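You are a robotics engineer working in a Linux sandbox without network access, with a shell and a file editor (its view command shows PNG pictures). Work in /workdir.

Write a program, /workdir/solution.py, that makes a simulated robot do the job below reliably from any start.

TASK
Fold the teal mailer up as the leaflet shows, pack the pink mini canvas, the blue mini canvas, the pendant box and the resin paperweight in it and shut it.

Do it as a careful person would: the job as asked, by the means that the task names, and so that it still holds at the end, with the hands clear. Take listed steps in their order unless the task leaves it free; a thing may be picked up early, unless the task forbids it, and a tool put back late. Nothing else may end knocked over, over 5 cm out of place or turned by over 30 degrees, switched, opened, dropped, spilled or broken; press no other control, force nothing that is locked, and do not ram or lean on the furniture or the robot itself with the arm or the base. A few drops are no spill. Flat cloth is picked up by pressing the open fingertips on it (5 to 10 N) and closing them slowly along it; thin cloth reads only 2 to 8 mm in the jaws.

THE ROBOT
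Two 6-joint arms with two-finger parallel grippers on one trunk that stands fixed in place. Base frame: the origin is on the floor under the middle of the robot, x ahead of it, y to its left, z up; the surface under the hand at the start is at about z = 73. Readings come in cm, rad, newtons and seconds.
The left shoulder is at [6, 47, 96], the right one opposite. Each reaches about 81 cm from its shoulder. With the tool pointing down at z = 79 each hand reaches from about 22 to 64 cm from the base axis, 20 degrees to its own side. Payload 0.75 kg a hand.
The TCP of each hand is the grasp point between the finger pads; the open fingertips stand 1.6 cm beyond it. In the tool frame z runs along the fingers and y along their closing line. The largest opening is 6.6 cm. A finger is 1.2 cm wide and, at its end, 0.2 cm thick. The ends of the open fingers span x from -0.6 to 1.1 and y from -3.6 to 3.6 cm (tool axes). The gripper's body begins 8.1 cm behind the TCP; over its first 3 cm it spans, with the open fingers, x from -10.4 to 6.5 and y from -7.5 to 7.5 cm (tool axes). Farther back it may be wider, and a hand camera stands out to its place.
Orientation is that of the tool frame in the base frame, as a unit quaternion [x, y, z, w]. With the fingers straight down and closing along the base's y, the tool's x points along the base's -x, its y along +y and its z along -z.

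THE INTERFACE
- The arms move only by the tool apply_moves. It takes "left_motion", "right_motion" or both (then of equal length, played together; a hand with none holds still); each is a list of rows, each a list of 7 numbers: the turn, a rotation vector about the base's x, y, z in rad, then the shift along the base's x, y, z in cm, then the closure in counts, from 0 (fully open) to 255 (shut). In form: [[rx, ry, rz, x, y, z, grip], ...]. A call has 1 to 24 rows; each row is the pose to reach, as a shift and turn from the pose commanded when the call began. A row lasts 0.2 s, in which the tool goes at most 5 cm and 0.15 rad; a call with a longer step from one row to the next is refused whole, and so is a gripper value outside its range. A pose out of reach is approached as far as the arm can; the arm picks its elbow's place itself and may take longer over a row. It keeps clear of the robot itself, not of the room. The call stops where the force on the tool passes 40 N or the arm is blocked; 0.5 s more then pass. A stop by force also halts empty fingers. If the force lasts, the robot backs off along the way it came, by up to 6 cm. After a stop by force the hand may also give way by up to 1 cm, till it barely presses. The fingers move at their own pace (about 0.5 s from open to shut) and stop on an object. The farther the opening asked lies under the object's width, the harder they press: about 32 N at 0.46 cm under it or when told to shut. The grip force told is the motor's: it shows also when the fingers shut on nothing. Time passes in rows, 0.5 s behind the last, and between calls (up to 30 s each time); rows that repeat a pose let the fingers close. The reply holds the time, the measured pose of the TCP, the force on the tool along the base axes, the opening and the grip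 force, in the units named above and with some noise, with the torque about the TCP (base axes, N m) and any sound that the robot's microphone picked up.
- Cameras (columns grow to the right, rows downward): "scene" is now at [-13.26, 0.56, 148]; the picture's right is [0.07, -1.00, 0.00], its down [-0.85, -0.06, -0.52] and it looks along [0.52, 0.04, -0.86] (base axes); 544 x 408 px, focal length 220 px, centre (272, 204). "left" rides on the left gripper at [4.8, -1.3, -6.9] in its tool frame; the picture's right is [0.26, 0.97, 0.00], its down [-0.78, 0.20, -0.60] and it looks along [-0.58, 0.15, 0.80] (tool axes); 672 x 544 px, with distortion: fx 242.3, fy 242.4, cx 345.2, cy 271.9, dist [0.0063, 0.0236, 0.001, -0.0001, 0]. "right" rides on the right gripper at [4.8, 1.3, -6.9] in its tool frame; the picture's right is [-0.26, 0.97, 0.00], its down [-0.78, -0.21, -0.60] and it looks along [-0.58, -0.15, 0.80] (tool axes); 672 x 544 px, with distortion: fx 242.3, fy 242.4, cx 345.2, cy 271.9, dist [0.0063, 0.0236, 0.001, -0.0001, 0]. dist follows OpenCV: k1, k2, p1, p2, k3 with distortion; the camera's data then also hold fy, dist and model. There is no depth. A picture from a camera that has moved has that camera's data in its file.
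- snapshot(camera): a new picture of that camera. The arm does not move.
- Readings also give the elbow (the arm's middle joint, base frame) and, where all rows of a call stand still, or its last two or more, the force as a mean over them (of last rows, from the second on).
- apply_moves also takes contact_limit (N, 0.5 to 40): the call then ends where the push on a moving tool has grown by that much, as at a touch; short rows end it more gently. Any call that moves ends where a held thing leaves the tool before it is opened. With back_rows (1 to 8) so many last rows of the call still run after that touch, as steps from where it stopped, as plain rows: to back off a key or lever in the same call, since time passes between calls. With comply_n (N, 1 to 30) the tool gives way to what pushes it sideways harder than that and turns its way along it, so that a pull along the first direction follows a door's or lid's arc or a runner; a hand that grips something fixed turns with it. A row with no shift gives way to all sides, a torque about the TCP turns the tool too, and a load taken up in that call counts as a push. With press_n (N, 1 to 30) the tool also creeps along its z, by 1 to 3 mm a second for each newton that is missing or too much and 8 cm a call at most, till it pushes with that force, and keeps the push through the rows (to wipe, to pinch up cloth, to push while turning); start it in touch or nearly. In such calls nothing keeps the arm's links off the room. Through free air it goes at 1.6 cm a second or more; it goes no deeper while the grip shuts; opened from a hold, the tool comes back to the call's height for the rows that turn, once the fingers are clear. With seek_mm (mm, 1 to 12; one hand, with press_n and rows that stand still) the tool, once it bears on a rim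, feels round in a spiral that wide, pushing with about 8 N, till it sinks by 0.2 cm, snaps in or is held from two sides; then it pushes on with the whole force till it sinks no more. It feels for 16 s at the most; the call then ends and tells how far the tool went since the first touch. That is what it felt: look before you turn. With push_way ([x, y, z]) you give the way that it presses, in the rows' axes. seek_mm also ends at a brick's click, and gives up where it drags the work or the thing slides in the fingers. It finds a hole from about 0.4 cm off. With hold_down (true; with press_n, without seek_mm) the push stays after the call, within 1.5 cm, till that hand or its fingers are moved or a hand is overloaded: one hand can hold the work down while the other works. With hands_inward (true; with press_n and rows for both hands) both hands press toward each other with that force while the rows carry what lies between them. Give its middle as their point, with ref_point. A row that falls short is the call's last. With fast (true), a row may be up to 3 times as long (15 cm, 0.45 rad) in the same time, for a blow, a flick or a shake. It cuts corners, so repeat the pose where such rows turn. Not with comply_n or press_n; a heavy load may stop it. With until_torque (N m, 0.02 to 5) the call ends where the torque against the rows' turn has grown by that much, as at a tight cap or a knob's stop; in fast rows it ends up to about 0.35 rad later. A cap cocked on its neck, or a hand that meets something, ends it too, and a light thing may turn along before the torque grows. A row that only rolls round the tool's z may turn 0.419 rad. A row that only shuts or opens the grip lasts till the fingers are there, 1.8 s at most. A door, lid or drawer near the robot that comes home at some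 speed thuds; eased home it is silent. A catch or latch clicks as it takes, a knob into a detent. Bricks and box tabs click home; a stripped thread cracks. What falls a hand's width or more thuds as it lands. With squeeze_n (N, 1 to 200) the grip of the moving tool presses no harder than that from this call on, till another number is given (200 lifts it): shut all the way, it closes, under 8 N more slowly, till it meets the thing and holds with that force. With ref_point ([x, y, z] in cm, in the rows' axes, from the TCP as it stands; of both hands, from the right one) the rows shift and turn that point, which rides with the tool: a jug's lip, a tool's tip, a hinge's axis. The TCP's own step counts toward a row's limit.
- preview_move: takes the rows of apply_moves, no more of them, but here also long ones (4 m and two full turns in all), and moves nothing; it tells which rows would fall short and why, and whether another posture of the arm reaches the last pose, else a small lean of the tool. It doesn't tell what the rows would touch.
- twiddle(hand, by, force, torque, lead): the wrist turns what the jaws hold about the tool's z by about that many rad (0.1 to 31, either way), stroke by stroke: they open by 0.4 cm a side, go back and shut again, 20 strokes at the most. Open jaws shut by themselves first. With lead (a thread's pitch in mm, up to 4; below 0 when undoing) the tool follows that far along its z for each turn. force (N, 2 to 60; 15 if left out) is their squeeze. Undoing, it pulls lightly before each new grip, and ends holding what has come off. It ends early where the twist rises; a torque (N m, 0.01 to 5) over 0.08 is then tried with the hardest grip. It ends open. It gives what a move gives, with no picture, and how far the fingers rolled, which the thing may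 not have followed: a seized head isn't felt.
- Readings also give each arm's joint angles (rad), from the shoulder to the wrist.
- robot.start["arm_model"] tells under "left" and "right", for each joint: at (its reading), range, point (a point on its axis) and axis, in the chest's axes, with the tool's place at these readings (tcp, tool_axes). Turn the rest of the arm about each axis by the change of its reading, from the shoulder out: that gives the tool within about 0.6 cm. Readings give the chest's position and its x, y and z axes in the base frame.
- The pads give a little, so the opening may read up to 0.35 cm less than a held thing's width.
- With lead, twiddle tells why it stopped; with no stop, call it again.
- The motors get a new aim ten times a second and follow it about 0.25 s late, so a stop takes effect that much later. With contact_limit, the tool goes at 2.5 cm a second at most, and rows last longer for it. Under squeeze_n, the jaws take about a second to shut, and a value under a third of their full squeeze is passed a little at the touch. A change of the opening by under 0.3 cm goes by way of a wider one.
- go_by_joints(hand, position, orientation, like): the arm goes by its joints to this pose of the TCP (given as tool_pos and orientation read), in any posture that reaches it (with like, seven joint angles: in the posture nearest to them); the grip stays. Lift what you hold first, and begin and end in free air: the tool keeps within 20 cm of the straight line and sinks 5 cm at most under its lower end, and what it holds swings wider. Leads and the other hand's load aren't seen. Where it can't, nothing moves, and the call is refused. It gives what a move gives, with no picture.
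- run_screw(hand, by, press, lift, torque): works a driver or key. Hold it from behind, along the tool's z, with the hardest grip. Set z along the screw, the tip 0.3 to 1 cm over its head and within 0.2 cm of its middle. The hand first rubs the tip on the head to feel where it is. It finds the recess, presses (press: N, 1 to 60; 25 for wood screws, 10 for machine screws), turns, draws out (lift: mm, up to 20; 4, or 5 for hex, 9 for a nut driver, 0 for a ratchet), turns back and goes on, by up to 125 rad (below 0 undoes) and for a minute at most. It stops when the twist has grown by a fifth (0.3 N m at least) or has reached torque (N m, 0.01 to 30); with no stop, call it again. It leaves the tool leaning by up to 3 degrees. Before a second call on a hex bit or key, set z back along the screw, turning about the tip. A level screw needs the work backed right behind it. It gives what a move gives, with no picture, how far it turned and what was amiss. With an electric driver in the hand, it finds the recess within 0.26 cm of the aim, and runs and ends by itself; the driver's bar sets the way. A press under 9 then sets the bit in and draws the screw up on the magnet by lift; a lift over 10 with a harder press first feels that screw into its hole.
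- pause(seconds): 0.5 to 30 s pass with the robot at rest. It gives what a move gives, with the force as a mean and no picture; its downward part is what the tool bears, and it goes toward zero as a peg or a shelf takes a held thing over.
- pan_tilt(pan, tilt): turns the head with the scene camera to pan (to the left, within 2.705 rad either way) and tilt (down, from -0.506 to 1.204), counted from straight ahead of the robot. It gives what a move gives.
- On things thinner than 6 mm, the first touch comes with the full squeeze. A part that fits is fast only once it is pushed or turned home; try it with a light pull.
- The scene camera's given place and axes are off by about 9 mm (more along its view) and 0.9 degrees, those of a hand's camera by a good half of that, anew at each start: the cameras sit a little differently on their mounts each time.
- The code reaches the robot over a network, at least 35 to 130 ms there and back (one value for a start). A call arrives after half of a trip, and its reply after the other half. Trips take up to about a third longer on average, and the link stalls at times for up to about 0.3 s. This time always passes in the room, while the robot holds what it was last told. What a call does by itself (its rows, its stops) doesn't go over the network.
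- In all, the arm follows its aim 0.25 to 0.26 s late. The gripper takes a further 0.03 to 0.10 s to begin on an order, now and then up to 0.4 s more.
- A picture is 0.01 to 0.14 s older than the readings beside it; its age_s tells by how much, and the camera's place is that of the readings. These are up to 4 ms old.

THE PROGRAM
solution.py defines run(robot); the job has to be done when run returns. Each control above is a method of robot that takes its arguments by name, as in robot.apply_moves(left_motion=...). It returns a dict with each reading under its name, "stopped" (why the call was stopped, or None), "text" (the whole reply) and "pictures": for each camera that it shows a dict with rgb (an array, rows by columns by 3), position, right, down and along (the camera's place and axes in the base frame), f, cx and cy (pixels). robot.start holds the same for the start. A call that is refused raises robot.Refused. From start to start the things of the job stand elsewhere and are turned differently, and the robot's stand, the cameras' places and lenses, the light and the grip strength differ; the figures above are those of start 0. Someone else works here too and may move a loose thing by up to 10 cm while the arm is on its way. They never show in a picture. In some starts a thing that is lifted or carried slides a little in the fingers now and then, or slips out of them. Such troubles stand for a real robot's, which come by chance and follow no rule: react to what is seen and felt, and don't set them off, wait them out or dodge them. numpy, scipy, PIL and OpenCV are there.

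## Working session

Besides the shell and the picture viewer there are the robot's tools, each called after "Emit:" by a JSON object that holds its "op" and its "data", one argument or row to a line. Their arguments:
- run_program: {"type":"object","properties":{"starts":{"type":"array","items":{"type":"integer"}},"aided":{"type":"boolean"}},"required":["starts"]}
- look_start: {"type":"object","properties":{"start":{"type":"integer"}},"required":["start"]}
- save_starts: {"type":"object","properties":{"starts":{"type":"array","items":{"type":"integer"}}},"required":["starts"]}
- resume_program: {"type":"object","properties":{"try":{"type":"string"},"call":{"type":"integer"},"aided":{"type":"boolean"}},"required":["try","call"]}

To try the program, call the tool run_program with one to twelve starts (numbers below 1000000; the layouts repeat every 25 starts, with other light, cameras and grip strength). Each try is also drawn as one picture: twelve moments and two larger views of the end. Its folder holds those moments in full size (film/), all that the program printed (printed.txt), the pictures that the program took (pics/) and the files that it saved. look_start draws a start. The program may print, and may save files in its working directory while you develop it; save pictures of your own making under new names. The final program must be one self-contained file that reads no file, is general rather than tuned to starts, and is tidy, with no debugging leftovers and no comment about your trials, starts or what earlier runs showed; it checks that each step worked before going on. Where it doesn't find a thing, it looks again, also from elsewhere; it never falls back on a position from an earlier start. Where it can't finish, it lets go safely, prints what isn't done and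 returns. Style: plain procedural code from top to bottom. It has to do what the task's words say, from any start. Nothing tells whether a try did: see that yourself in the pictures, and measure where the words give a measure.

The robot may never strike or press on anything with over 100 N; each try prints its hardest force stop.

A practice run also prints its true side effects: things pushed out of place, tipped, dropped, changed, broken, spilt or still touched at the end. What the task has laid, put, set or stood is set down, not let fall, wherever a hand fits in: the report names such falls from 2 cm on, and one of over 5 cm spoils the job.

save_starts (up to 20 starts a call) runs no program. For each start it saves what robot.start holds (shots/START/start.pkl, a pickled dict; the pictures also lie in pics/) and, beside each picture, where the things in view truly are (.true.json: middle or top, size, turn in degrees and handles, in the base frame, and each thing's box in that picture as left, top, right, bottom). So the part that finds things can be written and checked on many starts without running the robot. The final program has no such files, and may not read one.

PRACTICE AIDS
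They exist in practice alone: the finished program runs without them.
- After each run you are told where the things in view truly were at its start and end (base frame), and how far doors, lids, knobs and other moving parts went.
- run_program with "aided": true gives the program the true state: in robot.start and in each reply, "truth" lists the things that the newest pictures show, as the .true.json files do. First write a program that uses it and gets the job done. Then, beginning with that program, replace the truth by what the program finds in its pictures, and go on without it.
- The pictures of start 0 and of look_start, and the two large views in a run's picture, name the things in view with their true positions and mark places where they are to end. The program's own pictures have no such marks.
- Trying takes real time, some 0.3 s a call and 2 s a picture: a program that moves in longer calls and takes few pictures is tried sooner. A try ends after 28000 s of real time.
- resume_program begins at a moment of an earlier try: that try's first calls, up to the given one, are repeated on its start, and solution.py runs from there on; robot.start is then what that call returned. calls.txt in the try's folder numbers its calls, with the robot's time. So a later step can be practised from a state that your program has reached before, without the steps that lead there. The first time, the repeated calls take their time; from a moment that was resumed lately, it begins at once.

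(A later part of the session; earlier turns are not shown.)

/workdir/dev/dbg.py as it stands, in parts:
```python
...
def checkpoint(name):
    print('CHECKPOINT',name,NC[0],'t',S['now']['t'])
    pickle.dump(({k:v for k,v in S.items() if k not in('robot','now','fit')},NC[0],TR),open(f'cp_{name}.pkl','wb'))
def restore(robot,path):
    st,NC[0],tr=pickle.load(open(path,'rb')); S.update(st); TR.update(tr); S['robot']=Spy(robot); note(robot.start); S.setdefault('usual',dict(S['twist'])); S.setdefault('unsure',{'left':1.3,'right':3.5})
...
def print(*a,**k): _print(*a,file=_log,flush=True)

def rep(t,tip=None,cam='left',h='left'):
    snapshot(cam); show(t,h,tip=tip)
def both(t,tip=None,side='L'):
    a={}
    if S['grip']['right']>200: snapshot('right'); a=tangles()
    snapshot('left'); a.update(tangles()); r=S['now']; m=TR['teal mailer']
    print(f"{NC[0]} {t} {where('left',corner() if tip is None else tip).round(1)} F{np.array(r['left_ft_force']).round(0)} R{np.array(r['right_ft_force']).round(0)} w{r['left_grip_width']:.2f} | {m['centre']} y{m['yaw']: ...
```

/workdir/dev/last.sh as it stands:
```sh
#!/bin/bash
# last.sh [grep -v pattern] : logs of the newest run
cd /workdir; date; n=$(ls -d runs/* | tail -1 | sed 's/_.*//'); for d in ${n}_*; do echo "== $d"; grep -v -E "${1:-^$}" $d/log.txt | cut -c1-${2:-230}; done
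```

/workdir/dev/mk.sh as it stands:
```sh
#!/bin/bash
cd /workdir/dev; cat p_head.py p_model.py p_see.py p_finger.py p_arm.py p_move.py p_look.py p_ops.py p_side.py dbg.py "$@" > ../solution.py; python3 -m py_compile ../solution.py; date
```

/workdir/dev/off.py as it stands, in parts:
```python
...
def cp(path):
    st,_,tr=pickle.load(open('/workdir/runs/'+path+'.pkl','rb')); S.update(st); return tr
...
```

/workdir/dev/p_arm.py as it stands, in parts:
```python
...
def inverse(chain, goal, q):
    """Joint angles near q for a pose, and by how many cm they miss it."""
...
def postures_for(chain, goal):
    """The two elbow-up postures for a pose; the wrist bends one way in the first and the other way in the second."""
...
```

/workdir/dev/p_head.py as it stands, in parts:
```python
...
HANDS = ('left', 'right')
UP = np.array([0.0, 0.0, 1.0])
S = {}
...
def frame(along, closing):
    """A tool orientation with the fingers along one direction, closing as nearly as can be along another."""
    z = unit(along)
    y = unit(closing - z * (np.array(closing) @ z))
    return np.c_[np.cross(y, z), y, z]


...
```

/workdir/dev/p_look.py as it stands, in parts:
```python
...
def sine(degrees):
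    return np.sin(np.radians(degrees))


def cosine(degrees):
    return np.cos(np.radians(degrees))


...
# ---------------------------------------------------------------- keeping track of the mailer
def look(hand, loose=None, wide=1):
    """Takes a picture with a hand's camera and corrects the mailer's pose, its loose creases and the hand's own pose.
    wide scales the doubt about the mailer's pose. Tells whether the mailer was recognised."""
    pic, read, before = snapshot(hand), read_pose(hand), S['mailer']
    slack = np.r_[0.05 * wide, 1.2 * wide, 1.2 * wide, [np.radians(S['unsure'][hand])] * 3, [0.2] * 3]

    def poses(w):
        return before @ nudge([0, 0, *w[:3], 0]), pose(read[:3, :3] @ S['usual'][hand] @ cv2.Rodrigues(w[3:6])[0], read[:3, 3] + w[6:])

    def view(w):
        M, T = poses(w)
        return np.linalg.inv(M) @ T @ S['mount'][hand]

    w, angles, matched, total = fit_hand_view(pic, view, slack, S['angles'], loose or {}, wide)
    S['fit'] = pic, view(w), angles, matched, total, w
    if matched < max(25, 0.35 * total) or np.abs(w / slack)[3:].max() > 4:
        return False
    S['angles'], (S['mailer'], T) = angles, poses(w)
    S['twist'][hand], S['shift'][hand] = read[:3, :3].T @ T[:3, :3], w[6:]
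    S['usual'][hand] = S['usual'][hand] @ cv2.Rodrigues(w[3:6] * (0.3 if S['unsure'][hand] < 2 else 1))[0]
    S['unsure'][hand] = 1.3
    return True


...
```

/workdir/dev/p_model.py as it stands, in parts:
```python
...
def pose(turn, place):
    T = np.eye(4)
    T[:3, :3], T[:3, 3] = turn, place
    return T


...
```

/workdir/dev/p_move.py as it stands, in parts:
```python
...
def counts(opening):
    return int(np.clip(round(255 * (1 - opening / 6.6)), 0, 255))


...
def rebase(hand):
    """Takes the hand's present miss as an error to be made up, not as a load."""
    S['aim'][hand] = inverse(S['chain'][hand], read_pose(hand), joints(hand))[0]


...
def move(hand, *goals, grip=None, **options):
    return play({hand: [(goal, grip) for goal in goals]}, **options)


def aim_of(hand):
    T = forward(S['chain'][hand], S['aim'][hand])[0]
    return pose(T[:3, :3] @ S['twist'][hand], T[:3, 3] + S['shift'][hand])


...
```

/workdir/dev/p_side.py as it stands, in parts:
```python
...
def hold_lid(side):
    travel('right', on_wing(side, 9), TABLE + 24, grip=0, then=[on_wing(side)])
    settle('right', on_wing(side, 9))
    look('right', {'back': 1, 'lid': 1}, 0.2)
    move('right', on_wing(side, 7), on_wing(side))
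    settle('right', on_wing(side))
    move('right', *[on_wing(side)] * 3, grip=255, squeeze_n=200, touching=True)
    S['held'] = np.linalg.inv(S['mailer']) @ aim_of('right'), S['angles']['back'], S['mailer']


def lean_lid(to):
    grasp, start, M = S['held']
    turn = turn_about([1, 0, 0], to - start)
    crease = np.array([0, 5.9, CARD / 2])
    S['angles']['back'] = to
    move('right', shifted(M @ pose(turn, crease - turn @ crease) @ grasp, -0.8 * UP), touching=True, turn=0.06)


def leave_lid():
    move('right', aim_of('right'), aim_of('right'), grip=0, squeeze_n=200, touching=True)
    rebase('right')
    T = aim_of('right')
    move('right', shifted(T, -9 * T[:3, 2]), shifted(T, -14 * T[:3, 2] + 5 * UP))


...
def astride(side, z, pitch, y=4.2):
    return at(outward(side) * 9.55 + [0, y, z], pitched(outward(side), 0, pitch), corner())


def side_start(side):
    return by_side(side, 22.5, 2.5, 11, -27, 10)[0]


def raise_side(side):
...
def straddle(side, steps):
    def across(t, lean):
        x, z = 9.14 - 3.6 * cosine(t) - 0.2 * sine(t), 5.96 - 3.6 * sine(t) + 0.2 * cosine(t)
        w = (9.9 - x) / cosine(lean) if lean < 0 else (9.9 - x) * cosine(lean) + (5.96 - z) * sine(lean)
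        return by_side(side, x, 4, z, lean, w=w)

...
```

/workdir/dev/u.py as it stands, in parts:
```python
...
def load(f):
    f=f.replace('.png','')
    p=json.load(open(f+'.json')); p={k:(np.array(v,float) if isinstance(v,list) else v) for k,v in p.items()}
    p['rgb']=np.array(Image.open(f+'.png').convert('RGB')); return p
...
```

View /workdir/dev/m.png

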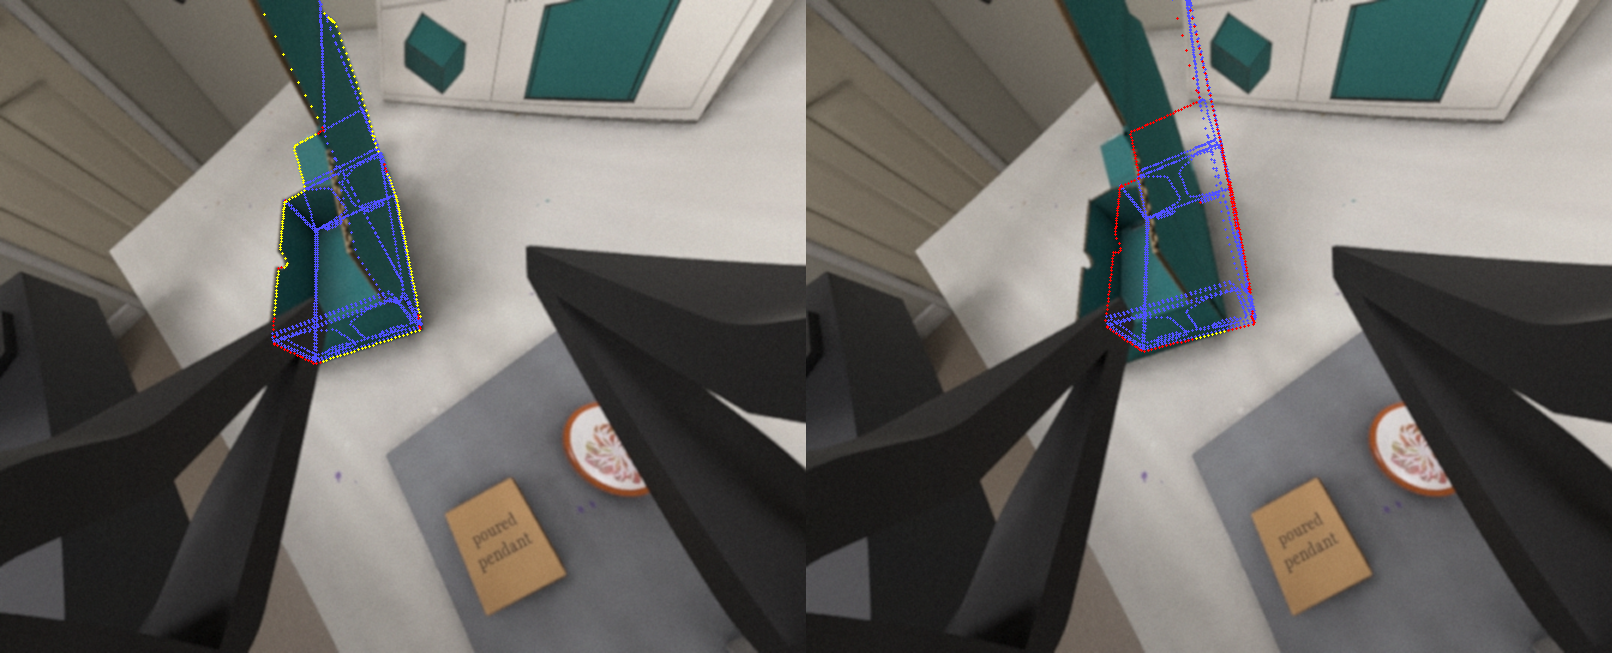

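```bash
cd /workdir/dev; python3 - <<'E'
s=open('p_look.py').read()
s=s.replace("def look(hand, loose=None, wide=1):","def look(hand, loose=None, wide=1, astray=0.25):")
s=s.replace("wide scales the doubt about the mailer's pose. Tells","wide scales the doubt about the mailer's pose, astray is that about the hand's place. Tells")
s=s.replace("[np.radians(S['unsure'][hand])] * 3, [0.2] * 3]","[np.radians(S['unsure'][hand] + astray)] * 3, astray, astray, 0.15 + astray / 3]")
s=s.replace("loose or {}, wide)\n    S['fit']","loose or {}, max(wide, 2 * astray))\n    S['fit']")
open('p_look.py','w').write(s)
s=open('p_side.py').read()
s=s.replace("look('right', {'back': 1, 'lid': 1}, 0.2)","look('right', {'back': 1, 'lid': 1}, 0.1, 1.5)")
s=s.replace("def across(t, lean):\n        x, z = 9.14 - 3.6 * cosine(t) - 0.2 * sine(t), 5.96 - 3.6 * sine(t) + 0.2 * cosine(t)","def across(t, lean):\n        r = np.interp(t, (30, 65), (3.6, 5.2))\n        x, z = 9.14 - r * cosine(t) - 0.2 * sine(t), 5.96 - r * sine(t) + 0.2 * cosine(t)")
open('p_side.py','w').write(s)
E
cat > k8.py <<'E'
def run(robot):
    restore(robot,'/workdir/runs/072_start14/cp_station2.pkl'); side='L'
    S['angles'].update(front=87)
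    move('left',side_start(side))
    hold_lid('R'); lean_lid(S['angles']['back']); rep('wing',cam='scene',h='right')
    look('left', {'outerL': 4, 'back': 2,'lid':2}, 1)
    checkpoint('anchored2')
    raise_side('L'); checkpoint('held2')
    straddle(side,((-20,-28),(-20,-28),(-10,-20),(0,-12),(10,-4),(20,4),(32,9),(44,9)))
    straddle(side,((52,6),(60,3),(66,0),(66,0)))
    checkpoint('astride2')
    move('left', astride(side,0.6,28), touching=True, step=0.5, turn=0.05); both('low')
    move('left', *[aim_of('left')] * 5, grip=255, squeeze_n=200, touching=True); both('hard')
    move('left', *[aim_of('left')] * 3, grip=counts(2.2), touching=True); both('open')
    checkpoint('squeezed2')
    for z, pitch in ((1.7,40),(1.7, 45), (1.0, 47)):
        move('left', astride(side,z, pitch), astride(side,z, pitch), touching=True, step=0.5, turn=0.05)
    both('low')
    move('left', astride(side,2.5, 40), touching=True); rebase('left'); both('off'); leave_lid(); both('free'); checkpoint('homeL')
E
./mk.sh k8.py
```

```text
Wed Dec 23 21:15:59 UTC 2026
```

Emit:
{"op": "resume_program", "data": {
  "try": "072_start14",
  "call": 327,
  "aided": true
}}

```text
start 14: the program ran to its end; ended at 608 s after 49 calls; force stops 0; side effects: mailer left inner is still touched; picture: runs/074_start14/film.png
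truly, at the start (base frame, cm): teal mailer middle [38.6, 31.0, 73.1], turned -27.0 degrees; pink mini canvas middle [28.1, -7.0, 74.9], turned -15.0 degrees; teal mailer inside top [38.8, 31.3, 73.3], turned -27.0 degrees; blue mini canvas middle [36.0, -9.1, 74.9], turned -22.0 degrees; pendant box middle [31.6, 3.4, 75.0], turned -25.0 degrees; resin paperweight middle [39.5, 1.3, 75.0], turned -19.0 degrees; order board middle [33.8, -2.6, 73.5], turned -19.0 degrees; teal mailer left outer wall middle [27.3, 36.8, 73.1], turned to -0.0 degrees (shut 90.0, open 0.0); teal mailer back wall middle [42.6, 38.8, 73.1], turned to -0.0 degrees (shut 90.0, open 0.0); teal mailer front wall middle [34.6, 23.2, 73.1], turned to 0.0 degrees (shut 90.0, open 0.0); teal mailer left wall top middle [24.4, 38.3, 73.1], turned to -0.0 degrees (shut 90.0, open 0.0); teal mailer left back ear middle [31.8, 44.2, 73.1], turned to 0.0 degrees (shut 90.0, open 0.0); teal mailer left front ear middle [23.9, 28.8, 73.1], turned to -0.0 degrees (shut 90.0, open 0.0); teal mailer left inner wall middle [21.6, 39.7, 73.1], turned to 0.0 degrees (shut 90.0, open 0.0); teal mailer right outer wall middle [50.0, 25.2, 73.1], turned to -0.0 degrees (shut 90.0, open 0.0); teal mailer lid middle [46.6, 46.5, 73.1], turned to -0.0 degrees (shut 90.0, open 0.0)
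truly, at the end (base frame, cm): teal mailer middle [42.4, 28.9, 73.1], turned -131.0 degrees; pink mini canvas middle [28.1, -7.0, 74.9], turned -15.0 degrees; teal mailer inside top [42.7, 28.7, 73.3], turned -131.0 degrees; blue mini canvas middle [36.0, -9.1, 74.9], turned -22.0 degrees; pendant box middle [31.6, 3.4, 75.0], turned -25.0 degrees; resin paperweight middle [39.5, 1.3, 75.0], turned -19.0 degrees; teal mailer left back ear middle [51.3, 33.8, 76.1], turned to 89.5 degrees (shut 90.0, open 0.0); teal mailer left wall top middle [48.7, 36.1, 79.0], turned to 81.7 degrees (shut 90.0, open 0.0); teal mailer left outer wall middle [48.9, 36.4, 76.1], turned to 89.5 degrees (shut 90.0, open 0.0); teal mailer left inner wall middle [48.4, 35.8, 76.2], turned to 97.5 degrees (shut 90.0, open 0.0); teal mailer left front ear middle [46.0, 38.4, 76.1], turned to 89.5 degrees (shut 90.0, open 0.0); teal mailer left lid wing middle [54.7, 32.5, 84.8], turned to -0.9 degrees (shut 90.0, open 0.0); teal mailer back wall middle [47.1, 24.9, 76.1], turned to 84.9 degrees (shut 90.0, open 0.0); teal mailer lid middle [47.6, 24.4, 84.7], turned to 0.3 degrees (shut 90.0, open 0.0); teal mailer front wall middle [37.8, 32.9, 76.0], turned to 86.7 degrees (shut 90.0, open 0.0); teal mailer right lid wing middle [40.5, 16.2, 84.8], turned to -0.1 degrees (shut 90.0, open 0.0)
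truly, parts that move: teal mailer left outer wall turns from 90 (shut) to 0 (open) degrees: -0 at the start, -0 to 90.5 on the way, 89.5 at the end; teal mailer back wall turns from 90 (shut) to 0 (open) degrees: -0 at the start, -0 to 85.3 on the way, 84.9 at the end; teal mailer front wall turns from 90 (shut) to 0 (open) degrees: 0 at the start, 0 to 86.7 on the way, 86.7 at the end; teal mailer left wall top turns from 90 (shut) to 0 (open) degrees: -0 at the start, -0 to 95.4 on the way, 81.7 at the end; teal mailer left back ear turns from 90 (shut) to 0 (open) degrees: 0 at the start, 0 to 90.1 on the way, 89.5 at the end; teal mailer left front ear turns from 90 (shut) to 0 (open) degrees: -0 at the start, -0 to 90.1 on the way, 89.5 at the end; teal mailer left inner wall turns from 90 (shut) to 0 (open) degrees: 0 at the start, 0 to 108.7 on the way, 97.5 at the end; teal mailer right outer wall turns from 90 (shut) to 0 (open) degrees: -0 at the start, -0 to 89.5 on the way, 89.5 at the end
```

```bash
/workdir/dev/last.sh '^$' 260
```

```text
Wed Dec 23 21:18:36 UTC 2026
== runs/074_start14
  joints 330 right [ 67.  26.   0.  89.  91. -13. 100.] -> [ 67.  26.   0.  89.  91. -13. 100.] t 568.9 570.9
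334 look0 r ok 195/233 err [-0.05  0.18] 0.2 lid=0 back=85 tw[-2.1 -0.9  3.3] sh[ 2.1 -2.1  0. ] 0.2s
339 wing r [ 8.7  7.4 12.6] F[-3. -5.  7.] w0.2 | [41.8, 28.7, 73.3] y-131 t1 bearR=90 innerR=96 outerR=90 topR=83
340 look1 l ok 113/211 err [ 0.01 -0.11] 1.1 lid=-0(-0) back=85 outerL=28 tw[-1.8  1.6  0.6] sh[-0.  -0.   0.2] 0.1s
CHECKPOINT anchored2 340 t 578.6
344 65 [-14.8   3.9   8.6] F[18.  3. -6.] R[-2. -3.  6.] w0.00 | [42.1, 28.6, 73.3] y-132 t1 bearL=84.6 fearL=85.5 innerL=3.9 lid=0.4 outerL=59.1 topL=4.5 wingL=-0.9
347 b165 [-8.8  4.1  7.1] F[6. 4. 6.] R[-2. -6.  8.] w0.00 | [41.6, 28.5, 73.1] y-130 t0 bearL=90.1 fearL=90.1 innerL=5.6 lid=0.3 outerL=90.5 topL=10.1 wingL=-0.9
350 over [-8.5  4.1  6.6] F[-11.   1.   5.] R[-3. -4.  6.] w5.15 | [41.6, 28.5, 73.2] y-129 t0 bearL=90.0 fearL=90.0 innerL=11.2 lid=0.4 outerL=90.4 topL=43.0 wingL=-0.9
CHECKPOINT held2 350 t 586.4
353 44 [-8.4  4.5  4.1] F[ 0. -3.  6.] R[-2. -2.  7.] w4.32 | [41.5, 28.5, 73.2] y-129 t0 back=85.2 bearL=89.5 fearL=89.3 innerL=45.5 outerL=88.4 topL=95.3 wingL=-0.9
356 66 [-8.3  4.1  1.7] F[-8. -1.  6.] R[-1. -3.  5.] w3.07 | [41.6, 28.6, 73.2] y-129 t0 back=85.3 bearL=89.4 fearL=89.4 innerL=66.4 outerL=89.0 topL=94.9 wingL=-0.9
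CHECKPOINT astride2 356 t 593.7
359 low [-8.4  4.8  1.4] F[-17.  -4.  15.] R[0. 0. 5.] w3.23 | [42.0, 28.5, 73.2] y-131 t0 back=85.3 bearL=89.4 fearL=89.4 innerL=66.5 outerL=89.0 topL=94.9 wingL=-0.9
362 hard [-8.8  4.9  1.5] F[-11.  -4.  12.] R[2. 0. 4.] w0.86 | [42.1, 28.5, 73.1] y-132 t0 back=85.1 bearL=89.5 fearL=89.6 innerL=108.6 outerL=89.9 topL=71.5 wingL=-0.9
365 open [-8.8  4.9  1.5] F[ 0. -0.  1.] R[ 0. -2.  6.] w2.24 | [42.2, 28.5, 73.2] y-132 t0 back=85.1 bearL=89.5 fearL=89.5 innerL=102.8 outerL=89.6 topL=76.3 wingL=-0.9
CHECKPOINT squeezed2 365 t 599.4
   HEARD 368 ['heard: click, click']
370 low [-9.   4.4  1.6] F[ 1. -6. 10.] R[1. 2. 4.] w2.38 | [42.1, 28.6, 73.2] y-131 t0 bearL=89.5 fearL=89.5 innerL=99.1 lid=0.0 outerL=89.6 topL=81.3 wingL=-0.9
373 off [-9.4  4.   2.7] F[-2.  0. -8.] R[-0. -1.  4.] w2.28 | [42.3, 28.9, 73.5] y-131 t2 bearL=89.5 fearL=89.5 innerL=98.0 lid=0.3 outerL=89.6 topL=81.7 wingL=-0.9
376 free [-9.6  4.3  3.1] F[ 1. -0. -8.] R[ 5. 12. -7.] w2.24 | [42.4, 28.9, 73.1] y-131 t0 back=84.9 bearL=89.5 fearL=89.5 front=86.7 innerL=97.5 lid=0.3 outerL=89.5 topL=81.7 wingL=-0.9
CHECKPOINT homeL 376 t 608.1
```

```bash
cd /workdir/dev; cat t20.py t21.py; cat > t25.py <<'E'
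exec(open('/workdir/dev/off.py').read())
cp('074_start14/cp_homeL'); S['twist']={h:np.eye(3) for h in HANDS}; S['shift']={h:np.zeros(3) for h in HANDS}
print(S['chain']['right']['points'],S['chain']['right']['tool'])
for p in (0,15,25,35,45,55):
    for d in np.arange(50,85,1.0):
        u=np.array([cosine(60),sine(60),0]); T=pose(frame(-UP*cosine(p)+u*sine(p),np.cross(UP,u)),np.array([6,-47,76.5])+d*u)
        q=postures_for(S['chain']['right'],T)[0]; q,m=inverse(S['chain']['right'],T,q)
        if m>0.1: print(p,d-1,np.degrees(q)); break
E
python3 t25.py; python3 t20.py
```

```text
import json,glob,numpy as np
for n in range(25):
    fs=glob.glob(f'/workdir/shots/{n}/pics/*scene.true.json')
    if not fs: print(n,'none'); continue
    d=json.load(open(fs[0])); d=d if isinstance(d,list) else d.get('things',d)
    T={e['name']:e for e in d}

    s=f'{n:2d} '
    for k in ('order board','pink mini canvas','blue mini canvas','pendant box','resin paperweight'):
        e=T.get(k)
        s+= ' none' if e is None else f" | {e['centre'][0]:.0f},{e['centre'][1]:.0f},{e['yaw']:.0f} R{np.hypot(e['centre'][0]-6,e['centre'][1]+47):.0f}"
    if 'order board' not in T: print(s, [k for k in T if 'mailer' not in k]); continue
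    b=T['order board']; c,sn=np.cos(np.radians(b['yaw'])),np.sin(np.radians(b['yaw']))
    P=np.array([[b['centre'][0]+c*x-sn*y,b['centre'][1]+sn*x+c*y] for x in (-b['size'][0]/2,b['size'][0]/2) for y in (-b['size'][1]/2,b['size'][1]/2)])
    print(s,'top',P[P[:,1].argmax()].round(0))
exec(open('/workdir/dev/off.py').read())
src=open('/workdir/dev/k3.py').read(); exec(src.split('def hold_lid')[0])
cp('069_start14/cp_pressed')
def on_wing(side, s, back, gap=0.0, slant=25, y=18.8):
    turns, shifts = fold({'back': back})
    k, out = NAMES.index('wing' + side), outward(side)
    away = out * cosine(slant) + np.array([0, sine(slant), 0])
    return at(turns[k] @ (np.array([9.2 * out[0], y, 0]) + gap * away) + shifts[k], turns[k] @ frame(-away, s * UP), tip_of())
def lway(side,lean=-30,p0=10,p=22,top=8):
    out=outward(side); s=int(out[0])
    def t(x,y,z,lean,pitch=p,w=0): return at(out * x + [0, y, z], pitched(out, lean, pitch), corner(-s, w))
    return [t(23,0,9,lean,p0),t(23,0,1.6,lean,p0),t(16.9,1,7,lean,15),t(10.2,2.5,8,lean),t(8,2.5,6.8,lean),t(5.8,2.5,7.5,-28,w=5),t(7,2.5,3,top,w=3),t(9,2.5,2.4,0,w=1),t(9,4,2.4,0,35),t(9,4.2,1,0,47)]
ALL=np.vstack(list(PARTS.values()))[::3]
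for yaw in (-120,-130,-140,-150):
  for x,y in ((38,25),(38,28),(41,25),(41,28),(44,25),(44,28)):
    S['mailer']=flat_pose(x,y,yaw); W=lway('L')
    b,Q=trouble('left',W,True)
    P=np.vstack([ALL@T[:3,:3].T+T[:3,3] for T in W]); P=P[P[:,2]<92]; far=P[P[:,0].argmax()]
    r=[round(trouble('right',[on_wing('R',s,86,9,sl),on_wing('R',s,86,0,sl)]),1) for s in (1,-1) for sl in (20,30)]
    print(x,y,yaw,'L %.1f'%b,'q3',Q[:,3].min().round(),Q[:,3].max().round(),'q4',np.abs(Q[:,4]).min().round(),'q5',Q[:,5].min().round(),Q[:,5].max().round(),'far',far.round(),r)
[[  6.01 -47.01  91.18]
 [  6.01 -47.01  95.99]
 [ 17.82 -30.23 118.67]
 [ 29.33 -13.88 119.14]
 [ 35.09  -5.71 119.38]
 [ 35.01  -5.82 108.9 ]] [[-1.   -0.   -0.01 34.95]
 [-0.    1.   -0.01 -5.93]
 [ 0.01 -0.01 -1.   99.41]
 [ 0.    0.    0.    1.  ]]
0 59.0 [60.02 70.   27.04  0.   82.52 -0.03]
15 65.0 [60.02 70.   14.96 -0.   72.9  -0.03]
25 68.0 [60.02 70.   21.77 -0.01 58.44 -0.02]
35 70.0 [60.02 70.   31.84 -0.01 41.63 -0.02]
45 49.0 [  60.06   34.79  117.64 -175.     17.32  175.  ]
55 49.0 [  60.05   37.75  121.63 -175.     34.21  175.  ]
 0  | 44,-25,134 R44 | 50,-23,138 R50 | 44,-18,131 R48 | 43,-31,128 R40 | 37,-26,134 R37 top [ 47. -10.]
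 1  | 53,-20,75 R54 | 58,-26,79 R56 | 59,-18,72 R61 | 47,-23,69 R47 | 48,-15,75 R53 top [42. -9.]
 2  | 42,-26,-48 R41 | 35,-28,-44 R35 | 40,-33,-51 R37 | 43,-20,-54 R46 | 49,-26,-48 R48 top [ 46. -11.]
 3  | 53,-10,-37 R60 | 46,-12,-33 R53 | 53,-16,-40 R56 | 52,-3,-43 R64 | 59,-8,-37 R66 top [54.  6.]
 4  | 33,-17,-165 R40 | 36,-10,-161 R47 | 28,-13,-168 R40 | 38,-21,-171 R42 | 31,-24,-165 R34 top [38. -3.]
 5  | 50,-14,93 R55 | 56,-18,97 R58 | 55,-10,90 R62 | 45,-19,87 R48 | 44,-11,93 R53 top [63. -5.]
 6  | 41,-24,122 R41 | 48,-25,126 R48 | 43,-18,119 R47 | 39,-31,116 R37 | 34,-24,122 R36 top [ 47. -10.]
 7  none | 43,4,-90 R64 | 43,-4,-97 R57 | 54,4,-100 R70 | 54,-5,-94 R64 ['pink mini canvas', 'blue mini canvas', 'pendant box', 'resin paperweight', 'purple poured coaster']
 8  none | 56,-27,101 R54 | 55,-19,94 R56 | 45,-28,91 R43 | 44,-20,97 R46 ['pink mini canvas', 'blue mini canvas', 'pendant box', 'resin paperweight']
 9  | 46,-11,-47 R54 | 39,-12,-43 R48 | 45,-18,-50 R49 | 46,-4,-53 R59 | 52,-10,-47 R59 top [49.  4.]
10  none | 39,-6,-64 R53 | 43,-14,-71 R50 | 50,-2,-74 R62 | 53,-10,-68 R60 ['pink mini canvas', 'blue mini canvas', 'pendant box', 'resin paperweight']
11  | 41,-26,165 R41 | 46,-21,169 R48 | 38,-19,162 R43 | 44,-32,159 R41 | 36,-30,165 R34 top [ 36. -11.]
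12  none | 47,-5,-96 R59 | 46,-13,-103 R53 | 58,-7,-106 R66 | 57,-15,-100 R60 ['pink mini canvas', 'blue mini canvas', 'pendant box', 'resin paperweight']
13  | 56,-23,55 R55 | 58,-30,59 R55 | 62,-23,52 R61 | 49,-24,49 R49 | 54,-17,55 R56 top [50. -9.]
14  | 34,-3,-19 R52 | 28,-7,-15 R46 | 36,-9,-22 R48 | 32,3,-25 R57 | 40,1,-19 R59 top [30. 12.]
15  | 40,-8,34 R51 | 40,-15,38 R46 | 46,-10,31 R54 | 33,-6,28 R49 | 40,-1,34 R57 top [39.  8.]
16  | 50,-2,-95 R63 | 45,2,-91 R63 | 45,-6,-98 R57 | 56,2,-101 R70 | 56,-7,-95 R64 top [38.  8.]
17  | 50,-22,-166 R51 | 53,-15,-162 R57 | 45,-17,-169 R49 | 56,-26,-172 R54 | 48,-28,-166 R46 top [56. -7.]
18  | 44,-18,25 R48 | 42,-25,29 R43 | 50,-21,22 R51 | 38,-15,19 R45 | 45,-11,25 R53 top [46. -2.]
19  none | 39,-10,-58 R50 | 43,-17,-65 R48 | 49,-5,-68 R60 | 53,-12,-62 R59 ['pink mini canvas', 'blue mini canvas', 'pendant box', 'resin paperweight']
20  none | 51,-13,160 R56 | 43,-10,153 R52 | 46,-23,150 R47 | 39,-20,156 R42 ['pink mini canvas', 'blue mini canvas', 'pendant box', 'resin paperweight']
21  | 37,-16,-101 R44 | 32,-11,-97 R44 | 31,-19,-104 R37 | 42,-13,-107 R50 | 41,-21,-101 R44 top [26. -5.]
22  none | 52,-6,-175 R61 | 43,-7,178 R55 | 52,-18,175 R54 | 44,-18,-179 R47 ['pink mini canvas', 'blue mini canvas', 'pendant box', 'resin paperweight']
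23  none | 44,-10,-62 R53 | 48,-17,-69 R51 | 54,-6,-72 R63 | 58,-13,-66 R62 ['pink mini canvas', 'blue mini canvas', 'pendant box', 'resin paperweight']
24  | 47,-22,-42 R48 | 40,-24,-38 R41 | 46,-29,-45 R44 | 47,-16,-48 R52 | 54,-21,-42 R54 top [49. -7.]
```

```bash
cd /workdir
python3 - <<'E'
from PIL import Image
import glob
fs=[glob.glob(f'/workdir/shots/{n}/pics/*right.png')[0] for n in (0,2,4,6,11,18,21,15)]
W=Image.new('RGB',(4*504,2*408))
for i,f in enumerate(fs): W.paste(Image.open(f).convert('RGB').resize((504,408),Image.LANCZOS),(i%4*504,i//4*408))
fs=[glob.glob(f'/workdir/shots/{n}/pics/*scene.png')[0] for n in (0,7,13,14)]
W2=Image.new('RGB',(4*504,3*408)); W2.paste(W,(0,0))
for i,f in enumerate(fs): W2.paste(Image.open(f).convert('RGB').crop((230,70,482,274)).resize((504,408),Image.LANCZOS),(i*504,816))
W2.save('/workdir/dev/m.png')
E
python3 -c "
import json,glob
d=json.load(open(glob.glob('/workdir/shots/0/pics/*right.true.json')[0])); d=d if isinstance(d,list) else d.get('things',d)
for e in d:
    if 'mailer' not in e['name'] or 'inside' in e['name']: print(e)
"
```

```text
{'name': 'pink mini canvas', 'centre': [50.5, -23.4, 74.9], 'size': [5.0, 7.0, 1.6], 'yaw': 138.0, 'tilt': 0, 'foot_top_z': [74.1, 75.7], 'box': [354, 225, 406, 269]}
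{'name': 'teal mailer inside', 'top': [42.6, 16.7, 73.3], 'size': [15.2, 9.1], 'yaw': 51.0}
{'name': 'blue mini canvas', 'centre': [44.5, -17.9, 74.9], 'size': [5.0, 7.0, 1.6], 'yaw': 131.0, 'tilt': 0, 'foot_top_z': [74.1, 75.7], 'box': [379, 176, 440, 231]}
{'name': 'pendant box', 'centre': [42.7, -31.1, 75.0], 'size': [4.6, 4.6, 1.8], 'yaw': 128.0, 'tilt': 0, 'foot_top_z': [74.1, 75.9], 'box': [298, 194, 341, 238]}
{'name': 'resin paperweight', 'centre': [36.6, -25.6, 75.0], 'size': [4.8, 4.8, 1.8], 'yaw': 134.0, 'tilt': 0, 'foot_top_z': [74.1, 75.9], 'box': [326, 143, 362, 184]}
{'name': 'order board', 'centre': [43.5, -24.8, 73.5], 'size': [17.0, 26.0, 1.1], 'yaw': 134.0, 'tilt': 0, 'foot_top_z': [73.0, 74.1], 'box': [259, 91, 467, 279]}
```

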